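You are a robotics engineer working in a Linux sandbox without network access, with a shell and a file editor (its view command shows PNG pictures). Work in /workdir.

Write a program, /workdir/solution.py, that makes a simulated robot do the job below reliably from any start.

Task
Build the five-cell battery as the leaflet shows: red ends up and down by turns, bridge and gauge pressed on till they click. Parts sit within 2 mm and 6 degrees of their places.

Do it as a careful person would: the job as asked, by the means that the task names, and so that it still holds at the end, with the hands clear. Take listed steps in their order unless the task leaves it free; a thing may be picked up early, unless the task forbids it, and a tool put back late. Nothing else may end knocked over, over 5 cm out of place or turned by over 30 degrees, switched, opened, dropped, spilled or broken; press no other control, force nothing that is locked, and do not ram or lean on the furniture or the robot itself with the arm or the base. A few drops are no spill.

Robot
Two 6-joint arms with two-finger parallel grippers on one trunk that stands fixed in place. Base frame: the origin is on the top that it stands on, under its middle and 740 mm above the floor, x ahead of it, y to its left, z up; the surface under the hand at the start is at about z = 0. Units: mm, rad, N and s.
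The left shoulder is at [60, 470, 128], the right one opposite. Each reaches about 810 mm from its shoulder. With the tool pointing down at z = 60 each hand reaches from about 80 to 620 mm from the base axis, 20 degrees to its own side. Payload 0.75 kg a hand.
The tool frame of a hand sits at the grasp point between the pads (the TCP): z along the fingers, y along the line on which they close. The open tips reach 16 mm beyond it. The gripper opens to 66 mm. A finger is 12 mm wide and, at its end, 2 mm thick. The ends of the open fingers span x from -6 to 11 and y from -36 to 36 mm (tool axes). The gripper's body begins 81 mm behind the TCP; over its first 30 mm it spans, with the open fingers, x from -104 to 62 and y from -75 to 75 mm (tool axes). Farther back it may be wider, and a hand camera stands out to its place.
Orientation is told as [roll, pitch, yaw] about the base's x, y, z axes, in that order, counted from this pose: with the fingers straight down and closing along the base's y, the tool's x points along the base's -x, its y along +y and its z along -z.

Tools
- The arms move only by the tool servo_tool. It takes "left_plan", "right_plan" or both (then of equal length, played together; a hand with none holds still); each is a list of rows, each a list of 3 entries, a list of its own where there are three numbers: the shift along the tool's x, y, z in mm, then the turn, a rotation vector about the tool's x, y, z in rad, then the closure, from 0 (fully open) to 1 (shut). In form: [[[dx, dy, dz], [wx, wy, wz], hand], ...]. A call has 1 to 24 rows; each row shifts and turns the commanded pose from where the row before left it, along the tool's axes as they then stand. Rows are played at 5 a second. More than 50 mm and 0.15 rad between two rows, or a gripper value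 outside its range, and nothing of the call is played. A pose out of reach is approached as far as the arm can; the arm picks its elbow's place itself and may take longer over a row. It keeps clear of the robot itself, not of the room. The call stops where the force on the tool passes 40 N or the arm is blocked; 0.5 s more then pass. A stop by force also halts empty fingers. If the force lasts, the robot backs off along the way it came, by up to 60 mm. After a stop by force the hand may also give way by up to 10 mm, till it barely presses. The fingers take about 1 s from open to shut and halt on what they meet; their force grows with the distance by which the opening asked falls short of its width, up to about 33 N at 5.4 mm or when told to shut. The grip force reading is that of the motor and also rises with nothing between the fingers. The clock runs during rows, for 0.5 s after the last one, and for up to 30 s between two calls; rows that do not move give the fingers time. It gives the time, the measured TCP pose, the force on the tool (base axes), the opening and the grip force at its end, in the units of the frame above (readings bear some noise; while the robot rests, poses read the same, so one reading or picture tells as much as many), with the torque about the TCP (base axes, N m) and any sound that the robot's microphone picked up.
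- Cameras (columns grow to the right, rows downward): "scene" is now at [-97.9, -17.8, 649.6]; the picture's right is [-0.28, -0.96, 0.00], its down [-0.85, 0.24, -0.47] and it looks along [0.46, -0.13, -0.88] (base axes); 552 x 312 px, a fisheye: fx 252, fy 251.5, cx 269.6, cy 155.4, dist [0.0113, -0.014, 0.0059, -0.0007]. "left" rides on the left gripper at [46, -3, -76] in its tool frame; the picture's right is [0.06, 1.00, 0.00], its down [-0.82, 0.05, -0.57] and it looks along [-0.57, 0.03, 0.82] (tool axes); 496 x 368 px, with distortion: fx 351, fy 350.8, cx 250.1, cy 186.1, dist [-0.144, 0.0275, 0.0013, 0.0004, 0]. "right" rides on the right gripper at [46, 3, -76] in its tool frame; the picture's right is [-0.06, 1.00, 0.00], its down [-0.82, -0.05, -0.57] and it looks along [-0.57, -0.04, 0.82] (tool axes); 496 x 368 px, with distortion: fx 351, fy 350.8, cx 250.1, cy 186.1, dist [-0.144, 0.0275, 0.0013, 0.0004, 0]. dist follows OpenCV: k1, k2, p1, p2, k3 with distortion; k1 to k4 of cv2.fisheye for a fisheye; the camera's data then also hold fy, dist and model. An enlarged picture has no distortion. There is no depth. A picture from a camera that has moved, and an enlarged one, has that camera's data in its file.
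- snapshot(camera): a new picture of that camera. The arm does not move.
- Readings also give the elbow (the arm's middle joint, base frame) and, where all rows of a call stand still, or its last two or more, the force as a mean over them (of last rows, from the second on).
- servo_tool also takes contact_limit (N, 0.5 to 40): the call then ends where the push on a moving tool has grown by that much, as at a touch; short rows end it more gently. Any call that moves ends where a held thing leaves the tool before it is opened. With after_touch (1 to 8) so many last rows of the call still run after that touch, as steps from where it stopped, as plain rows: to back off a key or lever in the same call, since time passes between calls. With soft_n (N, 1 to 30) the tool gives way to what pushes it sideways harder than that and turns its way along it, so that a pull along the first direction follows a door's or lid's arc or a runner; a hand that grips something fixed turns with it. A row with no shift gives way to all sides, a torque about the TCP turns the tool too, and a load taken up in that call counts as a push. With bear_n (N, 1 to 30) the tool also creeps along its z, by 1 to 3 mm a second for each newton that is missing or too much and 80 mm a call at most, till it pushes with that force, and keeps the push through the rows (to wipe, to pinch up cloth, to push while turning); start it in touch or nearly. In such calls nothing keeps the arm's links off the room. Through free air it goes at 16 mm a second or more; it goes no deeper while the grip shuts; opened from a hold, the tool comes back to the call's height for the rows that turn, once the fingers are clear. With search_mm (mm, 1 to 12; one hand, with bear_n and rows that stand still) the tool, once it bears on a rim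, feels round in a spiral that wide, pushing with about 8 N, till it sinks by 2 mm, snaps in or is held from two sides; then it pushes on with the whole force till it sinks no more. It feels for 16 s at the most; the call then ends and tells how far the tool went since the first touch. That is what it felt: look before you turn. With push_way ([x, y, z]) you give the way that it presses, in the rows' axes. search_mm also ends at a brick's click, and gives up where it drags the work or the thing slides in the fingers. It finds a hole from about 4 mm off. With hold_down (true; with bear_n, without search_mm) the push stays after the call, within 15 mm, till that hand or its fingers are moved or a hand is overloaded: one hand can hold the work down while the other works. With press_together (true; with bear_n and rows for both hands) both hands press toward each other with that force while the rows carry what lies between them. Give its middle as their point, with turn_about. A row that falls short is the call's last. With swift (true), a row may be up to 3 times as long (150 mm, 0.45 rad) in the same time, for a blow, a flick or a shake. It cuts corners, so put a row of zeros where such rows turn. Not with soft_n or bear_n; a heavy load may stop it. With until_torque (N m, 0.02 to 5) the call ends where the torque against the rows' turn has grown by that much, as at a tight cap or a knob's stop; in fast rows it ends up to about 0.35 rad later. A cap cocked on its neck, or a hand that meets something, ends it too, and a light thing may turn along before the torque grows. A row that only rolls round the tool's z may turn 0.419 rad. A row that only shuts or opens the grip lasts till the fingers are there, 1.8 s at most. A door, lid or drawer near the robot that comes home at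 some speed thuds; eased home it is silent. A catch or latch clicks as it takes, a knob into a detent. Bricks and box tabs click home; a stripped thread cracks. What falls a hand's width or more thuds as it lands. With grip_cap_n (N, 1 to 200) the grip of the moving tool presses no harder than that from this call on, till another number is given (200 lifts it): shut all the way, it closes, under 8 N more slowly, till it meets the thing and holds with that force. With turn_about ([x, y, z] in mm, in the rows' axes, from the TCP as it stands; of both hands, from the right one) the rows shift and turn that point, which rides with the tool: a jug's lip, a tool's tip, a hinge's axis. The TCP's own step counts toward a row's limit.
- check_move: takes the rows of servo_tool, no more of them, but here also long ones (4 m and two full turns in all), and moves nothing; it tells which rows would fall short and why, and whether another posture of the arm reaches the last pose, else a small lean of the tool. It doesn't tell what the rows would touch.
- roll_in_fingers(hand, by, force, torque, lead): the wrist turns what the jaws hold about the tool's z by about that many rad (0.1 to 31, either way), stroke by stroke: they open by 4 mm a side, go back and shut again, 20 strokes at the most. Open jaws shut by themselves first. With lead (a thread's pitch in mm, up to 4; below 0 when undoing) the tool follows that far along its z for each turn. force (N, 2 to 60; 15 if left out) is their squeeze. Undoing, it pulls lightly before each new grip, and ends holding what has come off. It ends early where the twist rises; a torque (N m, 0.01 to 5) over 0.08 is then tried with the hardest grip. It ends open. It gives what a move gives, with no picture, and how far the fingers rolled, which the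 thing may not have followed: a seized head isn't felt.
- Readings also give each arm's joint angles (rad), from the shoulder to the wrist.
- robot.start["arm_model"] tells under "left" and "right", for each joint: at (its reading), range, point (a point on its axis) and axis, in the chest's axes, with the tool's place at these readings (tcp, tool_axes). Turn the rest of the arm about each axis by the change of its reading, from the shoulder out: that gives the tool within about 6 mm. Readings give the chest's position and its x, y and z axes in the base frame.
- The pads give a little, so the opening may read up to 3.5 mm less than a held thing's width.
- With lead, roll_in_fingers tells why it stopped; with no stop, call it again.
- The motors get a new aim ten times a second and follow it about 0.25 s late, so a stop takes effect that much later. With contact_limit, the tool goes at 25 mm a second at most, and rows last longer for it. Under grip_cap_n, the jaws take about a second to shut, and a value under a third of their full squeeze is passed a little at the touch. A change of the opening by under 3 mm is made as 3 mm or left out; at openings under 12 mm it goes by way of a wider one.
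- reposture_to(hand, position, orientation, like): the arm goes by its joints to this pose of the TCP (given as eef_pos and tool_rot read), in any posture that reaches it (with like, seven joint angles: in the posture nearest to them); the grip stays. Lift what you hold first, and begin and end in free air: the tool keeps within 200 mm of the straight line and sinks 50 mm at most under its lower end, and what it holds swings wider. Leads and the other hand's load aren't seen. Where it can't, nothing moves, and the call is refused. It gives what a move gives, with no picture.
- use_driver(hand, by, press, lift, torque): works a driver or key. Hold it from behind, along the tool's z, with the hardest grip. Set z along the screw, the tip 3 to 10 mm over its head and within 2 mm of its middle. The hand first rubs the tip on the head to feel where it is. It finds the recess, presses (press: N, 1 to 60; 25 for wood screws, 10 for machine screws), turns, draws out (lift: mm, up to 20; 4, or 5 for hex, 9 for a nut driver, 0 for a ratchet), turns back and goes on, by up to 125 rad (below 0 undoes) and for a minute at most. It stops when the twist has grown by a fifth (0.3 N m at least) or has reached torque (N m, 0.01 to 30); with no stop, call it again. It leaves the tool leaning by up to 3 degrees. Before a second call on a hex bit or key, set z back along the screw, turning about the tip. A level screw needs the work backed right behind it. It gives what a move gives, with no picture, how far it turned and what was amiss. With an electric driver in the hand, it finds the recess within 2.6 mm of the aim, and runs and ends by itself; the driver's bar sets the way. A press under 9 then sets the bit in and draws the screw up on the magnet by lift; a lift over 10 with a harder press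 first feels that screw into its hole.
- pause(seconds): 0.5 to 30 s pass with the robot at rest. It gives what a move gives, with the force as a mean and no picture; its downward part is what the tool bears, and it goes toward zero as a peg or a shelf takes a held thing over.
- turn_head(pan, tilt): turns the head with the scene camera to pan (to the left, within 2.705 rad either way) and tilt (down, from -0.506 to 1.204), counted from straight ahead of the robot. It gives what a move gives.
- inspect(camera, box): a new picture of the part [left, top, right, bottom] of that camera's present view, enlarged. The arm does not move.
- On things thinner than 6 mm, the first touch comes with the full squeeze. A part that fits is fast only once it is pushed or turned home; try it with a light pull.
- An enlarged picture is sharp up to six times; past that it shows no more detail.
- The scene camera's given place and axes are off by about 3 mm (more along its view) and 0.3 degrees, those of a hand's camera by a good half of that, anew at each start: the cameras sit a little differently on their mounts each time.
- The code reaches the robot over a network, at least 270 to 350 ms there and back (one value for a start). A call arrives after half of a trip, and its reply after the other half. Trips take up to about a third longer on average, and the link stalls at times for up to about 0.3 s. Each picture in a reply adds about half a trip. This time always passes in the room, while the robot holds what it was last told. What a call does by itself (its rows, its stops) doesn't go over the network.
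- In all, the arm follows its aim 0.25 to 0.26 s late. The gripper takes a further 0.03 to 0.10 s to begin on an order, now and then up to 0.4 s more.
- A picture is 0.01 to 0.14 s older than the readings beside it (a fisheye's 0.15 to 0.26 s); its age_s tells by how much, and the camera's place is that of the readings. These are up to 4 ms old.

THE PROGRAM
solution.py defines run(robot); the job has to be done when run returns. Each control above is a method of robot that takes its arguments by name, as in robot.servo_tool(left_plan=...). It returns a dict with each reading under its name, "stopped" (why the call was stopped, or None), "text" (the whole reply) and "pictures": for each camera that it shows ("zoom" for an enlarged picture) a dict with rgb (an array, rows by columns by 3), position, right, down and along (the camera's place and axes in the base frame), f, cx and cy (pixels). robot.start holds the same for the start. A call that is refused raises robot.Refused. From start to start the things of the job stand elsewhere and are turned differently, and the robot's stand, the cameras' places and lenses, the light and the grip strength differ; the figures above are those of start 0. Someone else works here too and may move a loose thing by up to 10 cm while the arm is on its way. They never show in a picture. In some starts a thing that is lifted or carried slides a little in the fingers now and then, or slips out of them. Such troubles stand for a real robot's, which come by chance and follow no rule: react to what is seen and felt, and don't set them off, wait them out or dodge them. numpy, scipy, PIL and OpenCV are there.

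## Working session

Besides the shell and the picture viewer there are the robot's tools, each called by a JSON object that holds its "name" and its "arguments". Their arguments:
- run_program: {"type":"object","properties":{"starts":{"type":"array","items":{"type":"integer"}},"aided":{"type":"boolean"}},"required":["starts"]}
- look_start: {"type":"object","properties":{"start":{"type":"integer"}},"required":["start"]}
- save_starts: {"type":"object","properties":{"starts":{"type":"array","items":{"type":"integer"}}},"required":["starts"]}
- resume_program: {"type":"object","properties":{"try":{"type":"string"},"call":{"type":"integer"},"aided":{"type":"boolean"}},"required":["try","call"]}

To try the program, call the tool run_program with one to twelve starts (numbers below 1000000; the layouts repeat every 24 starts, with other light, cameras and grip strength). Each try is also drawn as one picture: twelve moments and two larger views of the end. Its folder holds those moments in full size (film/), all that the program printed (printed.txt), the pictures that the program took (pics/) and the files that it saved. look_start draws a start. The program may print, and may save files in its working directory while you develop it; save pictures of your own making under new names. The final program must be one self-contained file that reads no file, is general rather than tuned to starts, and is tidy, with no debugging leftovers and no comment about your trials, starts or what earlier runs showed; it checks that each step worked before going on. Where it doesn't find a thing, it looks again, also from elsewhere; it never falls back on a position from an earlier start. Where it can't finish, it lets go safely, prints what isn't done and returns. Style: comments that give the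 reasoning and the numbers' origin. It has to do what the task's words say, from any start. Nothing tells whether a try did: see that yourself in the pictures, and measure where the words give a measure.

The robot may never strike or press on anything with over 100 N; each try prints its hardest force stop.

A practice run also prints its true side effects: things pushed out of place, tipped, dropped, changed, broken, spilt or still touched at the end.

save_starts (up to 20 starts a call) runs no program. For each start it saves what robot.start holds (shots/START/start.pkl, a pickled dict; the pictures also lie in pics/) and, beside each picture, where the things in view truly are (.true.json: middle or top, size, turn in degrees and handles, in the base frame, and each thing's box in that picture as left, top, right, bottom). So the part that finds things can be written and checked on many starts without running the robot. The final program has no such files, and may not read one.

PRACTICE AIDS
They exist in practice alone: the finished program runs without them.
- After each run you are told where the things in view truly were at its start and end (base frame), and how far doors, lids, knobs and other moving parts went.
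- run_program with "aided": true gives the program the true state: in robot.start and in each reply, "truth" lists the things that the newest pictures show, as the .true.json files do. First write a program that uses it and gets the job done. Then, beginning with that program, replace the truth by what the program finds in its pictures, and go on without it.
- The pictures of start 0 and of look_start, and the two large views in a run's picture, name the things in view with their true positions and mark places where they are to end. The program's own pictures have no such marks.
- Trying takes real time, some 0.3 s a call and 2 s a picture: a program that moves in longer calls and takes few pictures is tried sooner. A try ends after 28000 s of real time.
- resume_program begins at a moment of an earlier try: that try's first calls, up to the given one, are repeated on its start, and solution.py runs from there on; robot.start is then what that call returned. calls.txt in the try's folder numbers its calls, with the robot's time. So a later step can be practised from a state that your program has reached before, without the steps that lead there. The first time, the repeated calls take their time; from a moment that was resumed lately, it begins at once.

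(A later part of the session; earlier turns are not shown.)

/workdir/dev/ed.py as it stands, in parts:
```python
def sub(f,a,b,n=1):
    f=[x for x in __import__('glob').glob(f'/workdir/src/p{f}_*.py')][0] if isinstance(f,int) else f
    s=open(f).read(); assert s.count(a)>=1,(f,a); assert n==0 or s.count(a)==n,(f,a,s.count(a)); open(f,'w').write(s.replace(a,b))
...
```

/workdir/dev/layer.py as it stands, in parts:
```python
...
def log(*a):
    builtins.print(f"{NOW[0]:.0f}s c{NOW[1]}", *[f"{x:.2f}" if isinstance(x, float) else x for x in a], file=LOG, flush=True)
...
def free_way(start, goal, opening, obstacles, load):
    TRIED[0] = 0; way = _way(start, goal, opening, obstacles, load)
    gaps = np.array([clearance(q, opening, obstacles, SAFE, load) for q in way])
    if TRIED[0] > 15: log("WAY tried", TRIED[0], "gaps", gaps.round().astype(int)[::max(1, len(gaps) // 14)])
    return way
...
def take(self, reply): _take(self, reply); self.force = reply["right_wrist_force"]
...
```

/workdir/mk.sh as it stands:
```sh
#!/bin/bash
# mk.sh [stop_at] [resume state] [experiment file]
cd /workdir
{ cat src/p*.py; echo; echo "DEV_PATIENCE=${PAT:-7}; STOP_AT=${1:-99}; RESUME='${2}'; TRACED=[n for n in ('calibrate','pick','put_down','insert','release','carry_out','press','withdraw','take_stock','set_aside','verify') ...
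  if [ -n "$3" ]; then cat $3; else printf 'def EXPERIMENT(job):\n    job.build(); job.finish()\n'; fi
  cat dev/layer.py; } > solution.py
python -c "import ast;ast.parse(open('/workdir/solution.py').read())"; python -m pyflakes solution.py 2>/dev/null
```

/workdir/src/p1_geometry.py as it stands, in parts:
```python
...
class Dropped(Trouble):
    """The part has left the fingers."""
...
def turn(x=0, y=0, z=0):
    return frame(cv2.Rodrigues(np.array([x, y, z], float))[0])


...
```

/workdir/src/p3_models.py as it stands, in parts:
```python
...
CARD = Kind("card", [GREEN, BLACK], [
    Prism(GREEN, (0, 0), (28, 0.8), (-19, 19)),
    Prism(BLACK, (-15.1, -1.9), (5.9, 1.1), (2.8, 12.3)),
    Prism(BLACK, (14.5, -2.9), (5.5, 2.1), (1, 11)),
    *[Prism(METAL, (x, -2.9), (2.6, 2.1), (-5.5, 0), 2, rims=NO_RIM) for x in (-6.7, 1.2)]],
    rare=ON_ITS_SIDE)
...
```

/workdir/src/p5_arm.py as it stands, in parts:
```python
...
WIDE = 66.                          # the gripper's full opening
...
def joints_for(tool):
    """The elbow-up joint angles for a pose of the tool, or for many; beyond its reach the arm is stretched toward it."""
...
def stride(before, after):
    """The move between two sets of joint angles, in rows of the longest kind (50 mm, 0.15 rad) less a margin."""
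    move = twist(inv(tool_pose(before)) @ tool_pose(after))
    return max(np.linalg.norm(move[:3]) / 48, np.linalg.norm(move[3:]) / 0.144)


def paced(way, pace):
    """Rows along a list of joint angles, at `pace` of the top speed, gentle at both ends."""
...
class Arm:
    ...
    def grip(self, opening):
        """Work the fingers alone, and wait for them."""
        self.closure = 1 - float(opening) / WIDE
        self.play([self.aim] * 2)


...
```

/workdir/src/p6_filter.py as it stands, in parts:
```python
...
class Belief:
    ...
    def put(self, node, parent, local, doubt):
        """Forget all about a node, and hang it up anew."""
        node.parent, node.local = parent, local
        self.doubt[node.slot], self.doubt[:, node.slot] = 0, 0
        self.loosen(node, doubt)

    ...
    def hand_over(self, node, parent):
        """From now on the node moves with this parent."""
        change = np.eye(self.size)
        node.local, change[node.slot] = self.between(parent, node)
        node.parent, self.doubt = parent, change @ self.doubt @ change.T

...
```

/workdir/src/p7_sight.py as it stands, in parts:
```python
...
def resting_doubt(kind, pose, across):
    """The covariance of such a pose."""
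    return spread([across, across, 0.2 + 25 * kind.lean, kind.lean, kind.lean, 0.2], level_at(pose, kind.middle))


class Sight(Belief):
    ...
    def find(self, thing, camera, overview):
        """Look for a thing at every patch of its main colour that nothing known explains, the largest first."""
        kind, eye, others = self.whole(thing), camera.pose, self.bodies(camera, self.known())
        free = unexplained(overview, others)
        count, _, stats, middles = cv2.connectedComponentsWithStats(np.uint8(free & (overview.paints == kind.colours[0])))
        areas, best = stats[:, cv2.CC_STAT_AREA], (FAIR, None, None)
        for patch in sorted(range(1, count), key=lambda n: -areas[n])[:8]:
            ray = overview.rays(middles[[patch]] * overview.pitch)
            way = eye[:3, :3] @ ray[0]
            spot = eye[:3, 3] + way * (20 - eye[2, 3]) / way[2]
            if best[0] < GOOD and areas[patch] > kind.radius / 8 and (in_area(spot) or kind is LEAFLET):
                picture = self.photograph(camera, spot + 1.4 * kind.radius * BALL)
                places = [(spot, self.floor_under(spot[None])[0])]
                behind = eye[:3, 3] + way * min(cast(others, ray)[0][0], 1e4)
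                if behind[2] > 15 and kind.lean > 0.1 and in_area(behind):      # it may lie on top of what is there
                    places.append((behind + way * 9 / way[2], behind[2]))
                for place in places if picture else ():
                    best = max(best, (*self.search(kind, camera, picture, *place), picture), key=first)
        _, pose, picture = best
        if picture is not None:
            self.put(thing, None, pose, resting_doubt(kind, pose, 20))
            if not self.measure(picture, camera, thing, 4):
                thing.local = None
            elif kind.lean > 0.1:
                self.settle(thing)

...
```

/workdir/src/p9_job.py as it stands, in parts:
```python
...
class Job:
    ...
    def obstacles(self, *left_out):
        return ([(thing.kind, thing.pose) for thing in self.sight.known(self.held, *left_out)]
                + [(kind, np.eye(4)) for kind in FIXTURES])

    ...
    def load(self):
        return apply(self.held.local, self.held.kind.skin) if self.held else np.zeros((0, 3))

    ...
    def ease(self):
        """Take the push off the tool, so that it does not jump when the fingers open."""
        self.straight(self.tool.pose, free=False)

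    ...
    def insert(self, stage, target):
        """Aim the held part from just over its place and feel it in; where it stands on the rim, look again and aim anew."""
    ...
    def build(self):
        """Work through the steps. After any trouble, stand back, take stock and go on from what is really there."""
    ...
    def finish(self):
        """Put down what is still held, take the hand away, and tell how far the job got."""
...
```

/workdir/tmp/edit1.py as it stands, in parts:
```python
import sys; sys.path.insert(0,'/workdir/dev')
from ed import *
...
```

```bash
cd /workdir; cat src/p9*.py
```

```text
# ---------------------------------------------------------------- the job

# The leaflet's steps: each part's pose in the holder (the gauge's in the bridge), how deep it goes in,
# and how well it has to be aimed: to about a third of what the chamfers catch.
Step = namedtuple("Step", "name kind seat depth aim clicks", defaults=[False])
STEPS = [Step("the card", CARD, shift(0, -28, 25), 18.6, 0.5),
         *[Step(f"a cell, red end up, in socket {k + 1}", CELL, shift(*SOCKETS[k], 38.6), 19.7, 0.7) for k in (0, 2, 4)],
         *[Step(f"a cell, red end down, in socket {k + 1}", CELL, shift(*SOCKETS[k], 38.6) @ OVERTURNED, 19.7, 0.7) for k in (1, 3)],
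         Step("the spacer", SPACER, shift(z=52.3), 28.7, 0.7),
         Step("the bridge", BRIDGE, shift(z=78.6), 6, 0.6, clicks=True),
         Step("the gauge", GAUGE, shift(z=15.7), 5.2, 0.45, clicks=True)]
ABOVE_ALL = 140                     # a height of the TCP at which the fingers clear the finished battery
PARK = shift(300, -480, 260) @ DOWN                 # from here the arm hides nothing from the head's camera
TOUCH, PRESS = 6, 31                # N: just over the joints' friction, and the most that a push fit takes
SPRING = 3                          # N/mm: how the arm gives way
WIGGLES = 1.5, 2, 2.5               # radii of the circles that free a part from a rim, about a chamfer's width
PATIENCE = 30                       # setbacks in all


class Job:
    def __init__(self, robot):
        self.arm = Arm(robot)
        if robot.start["left_eef_pos"][1] < 300:        # the left hand would be in the way, and in the view
            robot.reposture_to(hand="left", position=[330, 430, 260], orientation=[0, 0, 0], like=[0, 0, 0, 1.6, 0, 1.6, 0])
        self.sight = Sight(robot, self.arm)
        self.tool, self.holder = self.sight.tool, self.sight.holder
        self.held, self.calibrated = None, False
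        self.fast = {}              # by step: the parts that have clicked home, and those locked in under them
        self.setbacks = 0           # since the last step that was finished
        self.dice = np.random.default_rng(0)

    # ------------------------------------------------------------ moving

    def obstacles(self, *left_out):
        return ([(thing.kind, thing.pose) for thing in self.sight.known(self.held, *left_out)]
                + [(kind, np.eye(4)) for kind in FIXTURES])

    def straight(self, tool, pace=0.2, **options):
        """Move the true tool along a line to this pose."""
        start = self.tool.pose
        move = twist(inv(start) @ tool)
        way = joints_for(np.array([start @ step(share * move) for share in np.linspace(0, 1, 8)]))
        self.arm.follow(paced(way - self.tool.offsets, pace), **options)

    def load(self):
        return apply(self.held.local, self.held.kind.skin) if self.held else np.zeros((0, 3))

    def travel(self, tool, opening=None):
        """Swing over to this pose by the joints, in an arch as low as the things in between allow."""
        way = free_way(self.tool.joints, joints_for(tool), max(self.arm.opening, opening or 0), self.obstacles(), self.load())
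        self.arm.follow(paced(way - self.tool.offsets, 0.75), opening)
        if self.arm.push > 10 and self.tool.pose[2, 3] > tool[2, 3] + 5:
            raise Halted("the hand has come down on something")

    def with_headroom(self, tool):
        """The lowest pose over this one that has room for the 15 mm by which a swing may miss its end."""
        poses, obstacles = [lifted(tool, height) for height in range(0, 61, 10)], self.obstacles()
        poses = poses[:1] + [pose for pose in poses[1:] if spare_turn(joints_for(pose)).min() > 0]
        return max(poses, key=lambda pose: clearance(joints_for(pose), self.arm.opening, obstacles, 15, self.load()) // 3)

    def home_in(self, tool, within, tries, point=(0, 0, 0)):
        """Correct the tool till this point of it is where it should be, sideways above all. The joints stick, so that takes some tries."""
        for _ in range(tries):
            if np.linalg.norm((apply(self.tool.pose, point) - apply(tool, point)) * (1, 1, 0.3)) < within:
                break
            self.straight(tool)

    def lower(self, tool, height, force, rim=None):
        """Go down toward a pose, from this height over it and past it, till the tool pushes with this force or a catch clicks.

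        The force reading bears the joints' friction, so it is averaged with what the arm tells as a spring.
        Parts stick on chamfers: one that is stopped early, at the height `rim` or under it, is wiggled so that it slides on.
        """
        clicks, wiggles, aim, push = self.arm.clicks, list(WIGGLES), height, 0
        while aim > -force / SPRING - 6 and self.arm.push < PRESS and self.arm.clicks == clicks:
            if push < force:
                aim -= np.clip((force - push) / SPRING, 1.2, 2.5)
                self.straight(lifted(tool, aim), 0.1, free=False)
            elif rim and wiggles and 4 < height < rim + 4.5:
                radius = wiggles.pop(0)
                self.note("wiggle", height)
                way = [shift(radius * np.cos(angle), radius * np.sin(angle), aim) @ tool for angle in circle(16)]
                self.arm.follow(list(joints_for(np.array(way + [lifted(tool, aim)] * 2)) - self.tool.offsets), free=False)
            else:
                break
            height = self.tool.pose[2, 3] - tool[2, 3]
            push = (self.arm.push + SPRING * (height - aim)) / 2

    def ease(self):
        """Take the push off the tool, so that it does not jump when the fingers open."""
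        self.straight(self.tool.pose, free=False)

    def withdraw(self):
        """Get out from between the things, and out of the head camera's view."""
        if not self.held and self.arm.closure == 1:
            self.arm.grip(min(WIDE, self.arm.opening + 7))
        if self.tool.pose[2, 3] < ABOVE_ALL:
            self.straight(lifted(self.tool.pose, 35) if self.held else self.tool.pose @ shift(z=-30), 0.3, free=False)
            self.straight(lifted(self.tool.pose, max(0, ABOVE_ALL - self.tool.pose[2, 3])), 0.5)
        self.travel(PARK)

    # ------------------------------------------------------------ looking

    def look(self, *things, head=True):
        """Measure things with the hand's camera and the head's: True for those in place, False if gone, else None."""
        verdicts = dict.fromkeys(things)
        for camera in [self.sight.head] * head + [self.sight.hand]:
            picture = self.sight.photograph(camera, np.vstack([thing.skin for thing in things]))
            for thing in verdicts if picture else ():
                # Once the holder, or a part in it, has been recognised, it has not been pushed away.
                may_have_moved = thing is self.held or not any(verdicts[other] for other in things if other is not self.held)
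                verdict = self.sight.measure(picture, camera, thing, may_have_moved=may_have_moved)
                if verdict or verdicts[thing] is None:
                    verdicts[thing] = verdict
        return verdicts

    def confirm(self, part):
        """Measure a loose part from close by. If it is not there as it was, it may at least still be in view."""
        if not self.look(part, head=False)[part]:
            part.local = None
            self.sight.survey(self.sight.hand)
            raise Trouble(f"the {part.kind.name} is not where it was")

    def viewpoint(self, point, distance, roll):
        """A pose that has the hand's camera looking at a point, with plenty of room and the wrist rolled about so."""
        obstacles, poses = self.obstacles(), []
        for yaw, pitch in product(circle(16), (0, 0.3)):
            # The camera is 46 mm beside the TCP and 76 mm behind it; at a slant of 1 in 2 it sees past the fingers.
            pose = shift(*point) @ turn(z=yaw) @ turn(y=pitch) @ DOWN @ shift(distance / 2 - 46, 0, 76 - distance)
            joints = joints_for(pose)
            if spare_turn(joints).min() > 0:
                poses.append((abs(joints[5] - roll) - clearance(joints, WIDE, obstacles, 45) / 10, pose))
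        return min(poses, key=first, default=(0, PARK))[1]

    def calibrate(self):
        """Look at the holder from three sides, which shows the errors of the joints and of the cameras."""
        self.calibrated = False
        self.sight.doubt_joints()
        for roll in (0, -1.3, 1.3):
            self.travel(self.viewpoint(apply(self.holder.pose, (0, 0, 20)), 215, roll))
            if self.sight.check(self.holder) is False or not self.look(self.holder, *self.built(), head=False)[self.holder]:
                raise Trouble("the holder is not where it was")
        self.calibrated = True

    def seek(self, kind):
        """The things of this kind that are not built in yet; if none is known, the bench is searched from all sides."""
        def spare():
            return [thing for thing in self.sight.known(*self.built()) if thing.kind is kind]

        for spot in grid((170, 370), (-520, 80), 200):
            if spare():
                break
            self.travel(self.viewpoint(spot, 300, 0), None if self.held else WIDE)
            self.sight.survey(self.sight.head)
            self.sight.survey(self.sight.hand)
        if not spare():
            raise Trouble(f"the {kind.name} cannot be found")
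        return spare()

    def take_stock(self):
        """Look the whole bench over: check what is known, and search for what is missing, first in its own place."""
        sight = self.sight
        for thing in sight.things:
            if thing.found and thing is not self.held and thing not in self.fast.values():
                sight.nudged(thing, 0.5 if thing.parent else 3)
                sight.check(thing)
        if self.calibrated:
            sight.survey(sight.head, HOLDER)
        for stage in STEPS if self.calibrated and self.holder.found else ():
            lost = [thing for thing in sight.things if thing.kind is stage.kind and thing.local is None]
            if lost and not self.seated(stage):
                self.presume(lost[0], stage, 1)
                if not (sight.check(lost[0]) and self.seated(stage)):
                    lost[0].local = None
            if not self.done(stage):
                break
        sight.survey(sight.head)
        self.seek(HOLDER)

    # ------------------------------------------------------------ what is done

    def base(self, stage):
        return self.sight.bridge if stage.kind is GAUGE else self.holder

    def presume(self, part, stage, within):
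        """Take a part to be in this step's place, within so many mm."""
        self.sight.put(part, self.base(stage), stage.seat, spread(within * np.array([1, 1, 1, 0.03, 0.03, 0.03])))

    def seated(self, stage):
        """The part that is in this step's place, if any. One that has missed it is off by more than is allowed here."""
        if stage.name in self.fast:
            return self.fast[stage.name]
        for part in self.sight.known(self.held) if self.base(stage).found else ():
            for turned in SYMMETRIES[part.kind] if part.kind is stage.kind else ():
                error = twist(inv(self.base(stage).pose @ stage.seat @ turned) @ part.pose)
                if np.hypot(*error[:2]) < 3.5 and abs(error[2]) < 2.5 + stage.depth / 6 and np.linalg.norm(error[3:]) < 0.22:
                    return part
        return None

    def done(self, stage):
        return stage.name in self.fast or (not stage.clicks and self.seated(stage) is not None)

    def built(self):
        return [self.seated(stage) for stage in STEPS if self.done(stage)]

    def clicked(self, stage, part):
        self.fast.update({step.name: self.seated(step) for step in STEPS if self.done(step)}, **{stage.name: part})

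    # ------------------------------------------------------------ handling

    def reluctance(self, tool):
        """A pose near the base has to be allowed, if possible with 6 mm to spare. After setbacks, other grips get their turn."""
        cost = self.dice.uniform(0, max(0, self.setbacks - 1))
        if off_limits(tool, 20) == 20:
            return cost
        inward = SHOULDER[:2] - tool[:2, 3]
        for margin, more in ((6, 0), (1, 4)):
            joints = joints_for(shift(*inward * margin / np.hypot(*inward)) @ tool)
            if self.arm.reaches(tool_pose(joints - self.tool.offsets)):
                return cost + more
        return np.inf

    def plan(self, part, stage):
        """The next move for a part toward this step's place; with no step, toward any free spot."""
        goal = stage and self.base(stage).pose @ stage.seat
        held = Grip(inv(part.local), self.arm.load) if part is self.held else None
        return best_move(part.kind, part.pose, goal, self.obstacles(part), self.reluctance, held)

    def choose(self, stage):
        """The part for this step, and its first move. One that has fallen onto the holder goes first."""
        def rank(part):
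            return HOLDER.distance(apply(inv(self.holder.pose), part.skin)).min() > 8, round(-part.pose[2, 2] * stage.seat[2, 2])

        for _, parts in groupby(sorted(self.seek(stage.kind), key=rank), rank):
            part, move = min(((part, self.plan(part, stage)) for part in parts), key=lambda choice: choice[1].cost)
            if move.grip:
                return part, move
        raise Trouble(f"no grip reaches the {stage.kind.name}")

    def pick(self, part, move):
        sight, grip = self.sight, move.grip
        width = grip.width + 18 * abs(move.skew)

        def tool_at(back):
            return skewed(part.pose, move.skew) @ grip.pose @ shift(z=-back)

        def opening():
            """As much room between the fingers and the part as they have on their far sides."""
            joints, obstacles = joints_for(tool_at(0)), self.obstacles(part)
            gap = max((8, 6, 4, 2.5), key=lambda gap: min(gap, clearance(joints, width + 2 * gap, obstacles, 10)))
            return min(width + 2 * gap, WIDE)

        self.travel(tool_at(BACK_OFF), max(opening(), 14))
        sight.nudged(part, 2.5)
        self.confirm(part)
        if np.isinf(tightness(tool_at(0), grip.width, self.obstacles(part))):
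            raise Trouble(f"the {part.kind.name} has to be gripped in another way")
        self.straight(tool_at(18), opening=opening())
        self.confirm(part)
        self.home_in(tool_at(18), 1, 3)
        try:
            self.straight(tool_at(0), 0.1, contact_limit=12)
            self.home_in(tool_at(0), 1.3, 1)
        except Halted:      # the tips may have touched the top that the part lies on
            if np.linalg.norm(self.tool.pose[:3, 3] - tool_at(0)[:3, 3]) > 3.5:
                raise
        self.arm.grip(0)
        if not grip.width - 4 < self.arm.opening < width + 2:
            raise Trouble(f"the fingers missed the {part.kind.name}")
        self.held, self.arm.load = part, grip.width
        part.local = part.local @ inv(part.pose) @ skewed(part.pose, move.skew)
        sight.hand_over(part, self.tool)
        # The pads centre the part and turn it square to them. Then they give by 1 mm; less means that it is wedged askew.
        askew = max(0, self.arm.opening + 0.7 - grip.width) / 8
        sight.loosen(part, spread([1, 3, 1, 0.06 + askew, 0.03 + askew, 0.1 + askew], grip.pose @ shift(z=12)))
        local, jacobian = sight.between(self.tool, part)
        square = [1, 3, 5]
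        sight.observe((adjoint(inv(grip.pose)) @ jacobian)[square], -twist(local @ grip.pose)[square],
                      np.diag([0.5, 0.02 + askew, 0.02 + askew + abs(move.skew) / 3]) ** 2)
        self.straight(self.with_headroom(lifted(self.tool.pose, 35)), 0.3, free=False)

    def look_at_load(self, slide, *others):
        """Measure the held part, which may have slid between the pads by about so many mm, and what it is to go on."""
        self.sight.nudged(self.held, slide)
        seen = self.look(*others, self.held)
        if others and seen[others[-1]] is False:
            raise Trouble(f"the {others[-1].kind.name} is not where it was")
        return seen[self.held]

    def release(self):
        self.ease()
        part, width = self.held, self.arm.load
        self.held = self.arm.load = None
        self.sight.hand_over(part, None)
        self.arm.grip(max(width + 7, 13))
        self.straight(self.tool.pose @ shift(z=-BACK_OFF), 0.3, free=False)

    def put_down(self, target):
        part = self.held
        self.travel(lifted(target, 35) @ inv(part.local))
        height = 6 if self.look_at_load(2) else 35
        self.straight(lifted(target, height) @ inv(part.local))
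        self.lower(target @ inv(part.local), height, TOUCH - 1)
        self.release()
        self.sight.nudged(part, 3)
        self.sight.settle(part)
        self.confirm(part)

    def set_aside(self):
        """Put the held part on a free spot. If it cannot rest there as it is held, it is let go as it touches the table."""
        part = self.held
        target = self.plan(part, None).target
        if target is None:
            target = resting(part.kind, DOWN @ part.local, *free_spots(self.obstacles())[0], 0, 0)
        self.put_down(target)

    def insert(self, stage, target):
        """Aim the held part from just over its place and feel it in; where it stands on the rim, look again and aim anew."""
        part, base = self.held, self.base(stage)
        seat, clicks = inv(base.pose) @ target, self.arm.clicks
        nose = apply(inv(seat), (*seat[:2, 3], apply(seat, part.kind.corners)[:, 2].min()))

        def tool_at(height):
            return lifted(base.pose @ seat, height) @ inv(part.local)

        def height():
            return part.pose[2, 3] - (base.pose @ seat)[2, 3]

        def level():
            return np.linalg.norm(twist(inv(base.pose @ seat) @ part.pose)[3:]) < 0.1

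        def look(slide):
            if not self.look_at_load(slide, self.holder, base):
                if slide > 1:       # even with room all round
                    self.set_aside()
                raise Trouble(f"the {part.kind.name} did not show in the fingers")
            if np.isinf(strain(tool_at(0)) + tightness(tool_at(0), self.arm.load, self.obstacles())):
                raise Trouble(f"the {part.kind.name} has shifted too far in the fingers")

        self.travel(self.with_headroom(tool_at(stage.depth + 28)))
        look(2)
        self.home_in(tool_at(height()), 2.5, 2, apply(part.local, nose))        # so as to pass between its neighbours
        for _ in range(4):
            self.straight(tool_at(stage.depth + 7), free=False)
            self.sight.nudged(self.holder, 0.5)
            look(0.5)
            self.home_in(tool_at(stage.depth + 2.5), stage.aim, 8, apply(part.local, nose))
            self.note("aim", apply(inv(base.pose @ seat) @ part.pose, nose) - nose)
            self.lower(tool_at(0), stage.depth + 2.5, TOUCH, rim=stage.depth)
            self.note("height", height(), apply(inv(base.pose @ seat) @ part.pose, nose) - nose)
            if stage.clicks and self.arm.clicks == clicks and height() < 0.75 * stage.depth:
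                self.lower(tool_at(0), height(), PRESS)
            if self.arm.clicks > clicks or (not stage.clicks and height() < stage.depth / 2):
                break
            self.sight.nudged(self.holder, 1)
            look(1)
            self.note("height after look", height(), apply(inv(base.pose @ seat) @ part.pose, nose) - nose)
            if level() and height() < stage.depth / 2:
                break
            if level() and -min(4.5, stage.depth / 4) < height() - stage.depth < 4.5:
                self.sight.touches(part, height() - stage.depth + 0.4)      # on the rim, or a little down its chamfer
                self.note("on the rim", apply(inv(base.pose @ seat) @ part.pose, nose) - nose)
        else:
            raise Trouble(f"{stage.name} does not go in")
        if stage.clicks and self.arm.clicks > clicks:
            self.clicked(stage, part)
        self.release()
        self.verify(stage, part)

    def press(self, stage):
        """Press a part that lies in its place home, with the tips of the shut fingers."""
        part, clicks = self.seated(stage), self.arm.clicks
        top = part.kind.prisms[0].z[1]
        tips = np.array([shift(z=top) @ turn(z=yaw) @ DOWN @ shift(-PAD[0], 0, -PAD[1]) for yaw in (0, np.pi)])
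        tip = tips[strain(part.pose @ tips).argmin()]
        self.travel(lifted(part.pose @ tip, 25), 0)
        if not self.look(self.holder, part)[part]:
            raise Trouble(f"{stage.name} is not where it was")
        self.home_in(lifted(part.pose @ tip, 8), 1, 4)
        self.lower(part.pose @ tip, 8, PRESS)
        if self.arm.clicks > clicks:
            self.clicked(stage, part)
        self.straight(lifted(self.tool.pose, BACK_OFF), 0.3, free=False)
        self.arm.grip(30)
        if not self.done(stage):
            raise Trouble(f"{stage.name} did not click")
        self.verify(stage, part)

    def verify(self, stage, part):
        """See that the part is in its place, and that those before it still are."""
        self.presume(part, stage, 1.5)
        self.sight.nudged(self.holder, 1)
        loose = [thing for thing in self.built() if thing not in self.fast.values()]
        seen = self.look(self.holder, self.base(stage), *loose, part)
        self.note("seat error", twist(inv(self.base(stage).pose @ stage.seat) @ part.pose))
        if not seen[part] or self.seated(stage) is not part or False in map(seen.get, loose):
            raise Trouble(f"not all is in its place after {stage.name}")
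        self.presume(part, stage, 0.3)

    def note(self, *what):
        pass

    def carry_out(self, stage):
        for _ in range(5):          # the longest way has three stopovers and a press
            if self.held and self.held.kind is not stage.kind:
                self.set_aside()
            if self.seated(stage) and self.setbacks % 3 < 2:      # what does not click is taken out now and then
                self.press(stage)
            else:
                if not self.held:
                    self.pick(*self.choose(stage))
                move = self.plan(self.held, stage)
                if move.final:
                    self.insert(stage, move.target)
                elif move.grip:
                    self.put_down(move.target)
                else:
                    self.set_aside()
            if self.done(stage):
                self.setbacks = 0
                return
        raise Trouble(f"{stage.name} does not get to its place")

    def build(self):
        """Work through the steps. After any trouble, stand back, take stock and go on from what is really there."""
        for attempt in range(PATIENCE):
            with self.troubles_noted():
                if attempt:
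                    self.withdraw()
                self.take_stock()
                if not self.calibrated or (self.setbacks % 4 == 3 and not self.held):
                    self.calibrate()
                for stage in STEPS:
                    if not self.done(stage):
                        self.carry_out(stage)
                    if stage.kind is CARD:      # in the shadow of the cells it cannot be told from the black holder
                        self.fast[stage.name] = self.seated(stage)
                break

    def finish(self):
        """Put down what is still held, take the hand away, and tell how far the job got."""
        for _ in range(3):
            with self.troubles_noted():
                if self.held:
                    self.withdraw()
                    self.set_aside()
                self.withdraw()
                break
        missing = [stage.name for stage in STEPS if not self.done(stage)]
        print(f"Not in place: {'; '.join(missing)}." if missing else "The battery is built; bridge and gauge have clicked.")

    @contextmanager
    def troubles_noted(self):
        try:
            yield
        except (Trouble, self.arm.robot.Refused, np.linalg.LinAlgError) as trouble:
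            print(f"A setback: {trouble}.")
            self.setbacks += 1
            if isinstance(trouble, Dropped):
                self.held.local = self.held = self.arm.load = None


def run(robot):
    job = Job(robot)
    job.build()
    job.finish()
```

```bash
cd /workdir; cat dev/layer.py; echo ------; cat tmp/e_card.py; echo -----; cat tmp/inject.py; echo ----; cat ov.sh; ls runs | tail -20; cat tmp/e2.py
```

```text
# ================= development layer =================
import pickle, time, traceback, os, builtins
np.set_printoptions(precision=2, suppress=True, linewidth=200)
LOG = open("log.txt", "w"); SHOTS = []; T0 = time.time(); NOW = [0., 0, ""]
def log(*a):
    builtins.print(f"{NOW[0]:.0f}s c{NOW[1]}", *[f"{x:.2f}" if isinstance(x, float) else x for x in a], file=LOG, flush=True)
def print(*a):
    log("TROUBLE", *a); builtins.print(f"{NOW[0]:.0f}s", *a)
class Proxy:
    def __init__(s, robot): s.r = robot; s.start = robot.start; s.Refused = robot.Refused
    def __getattr__(s, name):
        def call(**k):
            r = getattr(s.r, name)(**k); NOW[1] += 1; NOW[0] = r.get("time") or NOW[0]
            extra = [l for l in r["text"].split("\n") if not l.startswith(("time", "left_", "right_", "chest", "head", "right joints", "taken", "left joints", "stops so far")) and "of its own" not in l]
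            if extra and name != "check_move": log("TEXT", name, extra)
            return r
        return call
_rated = rated_fit; LAST = []
def rated_fit(picture, bodies, start, doubt, widest):
    m, fit = _rated(picture, bodies, start, doubt, widest); LAST.append((m, fit)); return m, fit
_measure = Sight.measure; PNG = {}
def measure(self, picture, camera, thing, *a, **k):
    del LAST[:]
    bodies = self.bodies(camera, [thing] + self.known(thing)); prior, J = self.between(camera, thing); S = J @ self.doubt @ J.T
    v = _measure(self, picture, camera, thing, *a, **k)
    m, fit = max(LAST, key=first) if LAST else (0, None)
    cam = "hand" if camera is self.hand else "head"
    d = twist(inv(prior) @ fit.pose) if fit else np.zeros(6)
    log(f"  #{len(SHOTS)} {cam} {thing.kind.name} {v} m{m:.2f} q{fit.quality if fit else 0:.2f} n{len(LAST)} moved", d[:3].round(1), np.degrees(d[3:]).round(1), "sig", np.sqrt(np.diag(S))[:3].round(1))
    if PNG.get("of") is not picture: PNG.update(of=picture, png=cv2.imencode(".jpg", picture.rgb, [cv2.IMWRITE_JPEG_QUALITY, 97, cv2.IMWRITE_JPEG_SAMPLING_FACTOR, cv2.IMWRITE_JPEG_SAMPLING_FACTOR_444])[1])
    SHOTS.append(dict(call=NOW[1], cam=cam, bodies=[(k.name, p) for k, p in bodies], fit=fit.pose if fit else None, S=S, v=v, m=m,
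                      png=PNG["png"], f=picture.f, centre=picture.centre, hidden=picture.hidden, pitch=picture.pitch, white=self.white[camera], phase=NOW[2], pose=camera.pose, tool=self.tool.pose, opening=self.arm.opening))
    return v
Sight.measure = measure
def describe(x):
    if isinstance(x, Node): return x.kind.name + (f"@{x.pose[:3, 3].round()} up{x.pose[:3, 2].round(2)}" if x.found else "")
    if isinstance(x, Step): return x.name
    if isinstance(x, Move): return f"cost {x.cost:.1f} skew {x.skew} w{x.grip.width} at {apply(x.grip.pose, (2.5, 0, 16)).round()} dir {x.grip.pose[:3, 2].round(2)}"
    if isinstance(x, Kind): return x.name
    if isinstance(x, np.ndarray) and x.shape == (4, 4): return f"@{x[:3, 3].round()} up{x[:3, 2].round(2)}"
    return ""
def traced(cls, name, show=None):
    f = getattr(cls, name)
    def g(self, *a, **k):
        NOW[2] = name
        log("DO", name, *map(describe, a))
        return f(self, *a, **k)
    setattr(cls, name, g)
for name in TRACED: traced(Job, name)
_follow = Arm.follow
def follow(self, rows, *a, **k):
    try: _follow(self, rows, *a, **k)
    finally:
        e = tool_pose(self.joints)[:3, 3] - tool_pose(rows[-1])[:3, 3]
        log(f"    follow n{len(rows)} at", tool_pose(self.joints)[:3, 3].round(), "err", e.round(1), "dq", ((self.joints - rows[-1]) * 1e3).round().astype(int), "F", self.force, "w", self.opening)
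Arm.follow = follow
_way = free_way; _arch = arch; TRIED = [0]
def arch(*a): TRIED[0] += 1; return _arch(*a)
def free_way(start, goal, opening, obstacles, load):
    TRIED[0] = 0; way = _way(start, goal, opening, obstacles, load)
    gaps = np.array([clearance(q, opening, obstacles, SAFE, load) for q in way])
    if TRIED[0] > 15: log("WAY tried", TRIED[0], "gaps", gaps.round().astype(int)[::max(1, len(gaps) // 14)])
    return way
_take = Arm.take
def take(self, reply): _take(self, reply); self.force = reply["right_wrist_force"]
Arm.take = take
Job.note = lambda self, *a: log("NOTE", *a)
class Saver(pickle.Pickler):
    def persistent_id(s, o):
        if isinstance(o, Proxy): return "robot"
        if isinstance(o, Kind): return ("kind", KINDS.index(o))
        if isinstance(o, type) and o.__name__ in ("Job", "Arm", "Sight", "Node", "Tool"): return ("class", o.__name__)
class Loader(pickle.Unpickler):
    def persistent_load(s, p): return s.robot if p == "robot" else KINDS[p[1]] if p[0] == "kind" else globals()[p[1]]
def save_state(job, tag):
    Saver(open(f"state_{tag}.pkl", "wb")).dump((NOW[1], job)); log("STATE", tag, "after call", NOW[1])
def load_state(robot, path):
    l = Loader(open(path, "rb")); l.robot = robot; NOW[1], job = l.load(); return job
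_carry = Job.carry_out
def carry_out(self, stage):
    k = [i for i, s in enumerate(STEPS) if s is stage][0]
    save_state(self, f"c{NOW[1]}")
    if k == STOP_AT: raise SystemExit
    log("offsets deg", np.degrees(self.tool.offsets), "mount", twist(inv(self.sight.mount) @ self.sight.hand.local)[:3])
    return _carry(self, stage)
Job.carry_out = carry_out
_withdraw = Job.withdraw
def withdraw(self): save_state(self, f"c{NOW[1]}"); return _withdraw(self)
Job.withdraw = withdraw
PATIENCE = min(PATIENCE, DEV_PATIENCE)
_run = run
def run(robot):
    robot = Proxy(robot)
    try:
        if RESUME: EXPERIMENT(load_state(robot, RESUME))
        else: _run(robot)
    except SystemExit: pass
    except Exception: log(traceback.format_exc()); builtins.print(traceback.format_exc()[-300:])
    log("END real", time.time() - T0, "cpu", time.process_time())
    pickle.dump(SHOTS, open("shots.pkl", "wb"))
------
def drop_card(job, lean):
    job.pick(*job.choose(STEPS[0]))
    part = job.held
    x, y = free_spots(job.obstacles())[0]
    best = []
    for yaw in circle(12):
        target = shift(x, y, 24) @ turn(z=yaw) @ turn(x=lean)
        best.append((strain(target @ inv(part.local)) + abs(yaw - YAW) * 0.3, target))
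    target = min(best, key=first)[1]
    job.travel(lifted(target, 30) @ inv(part.local)); job.straight(target @ inv(part.local))
    job.held = job.arm.load = None; part.local = None
    job.arm.grip(60); job.withdraw()
    job.take_stock()
    log("TROUBLE card", part.pose if part.found else None)
    if part.found:
        job.travel(job.viewpoint(part.pose[:3, 3], 150, 0), WIDE); job.look(part)
    save_state(job, f"c{NOW[1]}")
YAW = 1
def EXPERIMENT(job):
    drop_card(job, LEAN)
LEAN = 0.4
-----
# development only: inject drops and a wrong belief of the holder's place
FAULTS = {}
_init = Job.__init__
def init(self, robot):
    _init(self, robot)
    rng = np.random.default_rng(int(abs(robot.start["right_eef_pos"][0] * 1000 + robot.start["right_eef_pos"][1] * 10)) + SEED)
    FAULTS["rng"] = rng
    picks = rng.choice(len(MENU), COUNT, replace=False)
    FAULTS["todo"] = dict(MENU[k] for k in picks)
    log("TROUBLE Not a trouble, faults:", FAULTS["todo"])
Job.__init__ = init
_travel = Job.travel
def travel(self, tool, opening=None):
    stage = next((k for k, s in enumerate(STEPS) if not self.done(s)), None)
    if self.held and self.calibrated and stage in FAULTS["todo"] and NOW[2] in ("insert", "put_down"):
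        rng, what = FAULTS["rng"], FAULTS["todo"].pop(stage)
        if what == "drop":
            load = apply(self.held.local, self.held.kind.skin)
            way = free_way(self.tool.joints, joints_for(tool), self.arm.opening, self.obstacles(), load)
            rows = paced(way - self.tool.offsets, 0.75)
            n = int(rng.uniform(0.1, 0.95) * len(rows)); rows = rows[:n + 3]
            aims = [self.arm.aim]
            for r in rows: aims.extend(np.linspace(aims[-1], r - self.arm.sag, int(1.03 * stride(aims[-1], r - self.arm.sag)) + 2)[1:])
            plan = [self.arm.row(a, b) for a, b in zip(aims, aims[1:])][:24]
            for row in plan[max(0, len(plan) - 3):]: row[2] = max(0, 1 - (self.arm.load + 14) / WIDE)
            self.arm.take(self.arm.robot.servo_tool(right_plan=plan)); self.arm.aim = aims[len(plan)]
            log("TROUBLE A drop injected", self.held.kind.name, self.held.pose[:3, 3].round())
            load, self.arm.load = self.arm.load, None
            self.arm.grip(load + 20); self.arm.grip(0)
            raise Dropped("the part has left the fingers")
        else:
            a = rng.uniform(0, 6.28); d = rng.uniform(20, 90)
            ghost = shift(d * np.cos(a), d * np.sin(a)) @ skewed(self.holder.local, rng.uniform(-0.3, 0.3))
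            log("TROUBLE A belief shift injected", (ghost[:2, 3] - self.holder.local[:2, 3]).round())
            truth = self.holder.local; self.holder.local = ghost
            raise Trouble("the holder is not where it was")
    return _travel(self, tool, opening)
Job.travel = travel
SEED, COUNT = 0, 3
MENU = [(1, "drop"), (2, "shift"), (3, "drop"), (4, "shift"), (5, "drop"), (6, "drop"), (7, "drop"), (8, "drop"), (8, "shift"), (7, "shift")]
def EXPERIMENT(job):
    job.build(); job.finish()
----
#!/bin/bash
for r in "$@"; do echo -n "$r: "; grep -E "DO (pick|put_down|press|set_aside)|TROUBLE (A|Not)|NOTE (wiggle|height [0-9-])|WAY| False |leant" runs/$r/log.txt | sed -E 's/^.*DO pick (..)[a-z]*@.*/|\1/; s/^.*DO put_down.*/pd/; s/^.*DO (press|set_aside).*/\1/; s/^.*NOTE height (-?[0-9]+\.[0-9]).*/\1/; s/^.*NOTE wiggle.*/w/; s/ c[0-9]+ / /; s/TROUBLE A setback//; s/ +/ /g; s/ q0.*//' | cut -c1-100 | tr '\n' ' '; echo; done
030_start38
030_start39
030_start40
030_start41
030_start46
030_start48
031_start0
031_start1
031_start10
031_start11
031_start2
031_start3
031_start4
031_start5
031_start6
031_start7
031_start8
031_start9
032_start30
033_start30
def EXPERIMENT(job):
    part = job.sight.things[-2]
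    log("TROUBLE", [t for t in job.arm.robot.snapshot(camera="right")["truth"] if "card" in t["name"]])
    for roll in (0, 1.3, -1.3):
        job.travel(job.viewpoint(part.pose[:3, 3], 140, roll), WIDE)
        job.sight.put(part, None, part.pose, resting_doubt(CARD, part.pose, 5))
        job.look(part, head=False)
        log("TROUBLE", part.pose[2], part.pose[:2, 3])
```

View /workdir/start0/pics/000_scene.png

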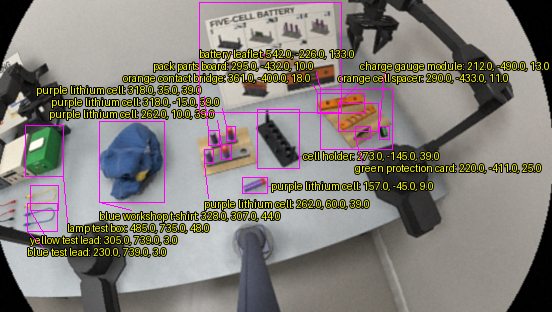

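```bash
cd /workdir; cp -r src bak/src_e; cat dev/ed.py; grep -n "local = None\|local = self.held" src/*.py
```

```text
def sub(f,a,b,n=1):
    f=[x for x in __import__('glob').glob(f'/workdir/src/p{f}_*.py')][0] if isinstance(f,int) else f
    s=open(f).read(); assert s.count(a)>=1,(f,a); assert n==0 or s.count(a)==n,(f,a,s.count(a)); open(f,'w').write(s.replace(a,b))
def between(f,a,b,new):
    f=[x for x in __import__('glob').glob(f'/workdir/src/p{f}_*.py')][0] if isinstance(f,int) else f
    s=open(f).read(); i=s.index(a); j=s.index(b,i) if b else len(s); open(f,'w').write(s[:i]+new+s[j:])
src/p6_filter.py:8:        self.parent = self.local = None             # no local pose: not found yet, or lost
src/p7_sight.py:174:                thing.local = None
src/p7_sight.py:239:            thing.local = None
src/p9_job.py:120:            part.local = None
src/p9_job.py:174:                    lost[0].local = None
src/p9_job.py:460:                self.held.local = self.held = self.arm.load = None
```

```bash
cd /workdir; cat > tmp/edit2.py <<'EOF'
import sys; sys.path.insert(0,'/workdir/dev')
from ed import *
sub(6, """        self.parent = self.local = None             # no local pose: not found yet, or lost
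""", """        self.parent = self.local = None             # no local pose: not found yet, or lost
        self.heading = np.zeros(3)                  # the way its x pointed when it last left the fingers
""")
sub(7, """        if picture is not None:
            self.put(thing, None, pose, resting_doubt(kind, pose, 20))
""", """        if picture is not None:
            # The card's plain back does not show its top. But it topples over its long edge, which keeps its heading.
            if kind is CARD and pose[2, 1] > 0.5 and pose[:3, 0] @ thing.heading < 0:
                pose = pose @ turn(y=np.pi)
            self.put(thing, None, pose, resting_doubt(kind, pose, 20))
""")
sub(9, """    def release(self):
        self.ease()
        part, width = self.held, self.arm.load
        self.held = self.arm.load = None
        self.sight.hand_over(part, None)
        self.arm.grip(max(width + 7, 13))
""", """    def disown(self):
        \"\"\"From now on the held part no longer moves with the tool.\"\"\"
        part, self.held, self.arm.load = self.held, None, None
        self.sight.hand_over(part, None)
        part.heading = part.pose[:3, 0]
        return part

    def release(self):
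        self.ease()
        opening = max(self.arm.load + 7, 13)
        self.disown()
        self.arm.grip(opening)
""")
sub(9, """                self.held.local = self.held = self.arm.load = None
""", """                self.disown().local = None
""")
EOF
python tmp/edit2.py
cat > tmp/inject_card.py <<'EOF'
# development only: drop the card once
FAULTS = {"todo": 1}
_travel = Job.travel
def travel(self, tool, opening=None):
    if self.held and FAULTS["todo"]:
        FAULTS["todo"] = 0
        rng = np.random.default_rng(int(abs(self.arm.robot.start["right_eef_pos"][0] * 1000)))
        way = free_way(self.tool.joints, joints_for(tool), self.arm.opening, self.obstacles(), self.load())
        rows = paced(way - self.tool.offsets, 0.75)
        n = int(rng.uniform(0., 0.8) * len(rows)); rows = rows[:n + 3]
        aims = [self.arm.aim]
        for r in rows: aims.extend(np.linspace(aims[-1], r - self.arm.sag, int(1.03 * stride(aims[-1], r - self.arm.sag)) + 2)[1:])
        plan = [self.arm.row(a, b) for a, b in zip(aims, aims[1:])][:24]
        for row in plan[max(0, len(plan) - 2):]: row[2] = max(0, 1 - 16 / WIDE)
        self.arm.take(self.arm.robot.servo_tool(right_plan=plan)); self.arm.aim = aims[len(plan)]
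        log("TROUBLE A drop injected", self.held.kind.name, self.held.pose[:3, 3].round(), self.held.pose[:3, 0])
        self.arm.load = None
        self.arm.grip(20); self.arm.grip(0)
        raise Dropped("the part has left the fingers")
    return _travel(self, tool, opening)
Job.travel = travel
def EXPERIMENT(job):
    job.build(); job.finish()
EOF
PAT=8 ./mk.sh 1 "" tmp/inject_card.py
```

```text
(no output)
```

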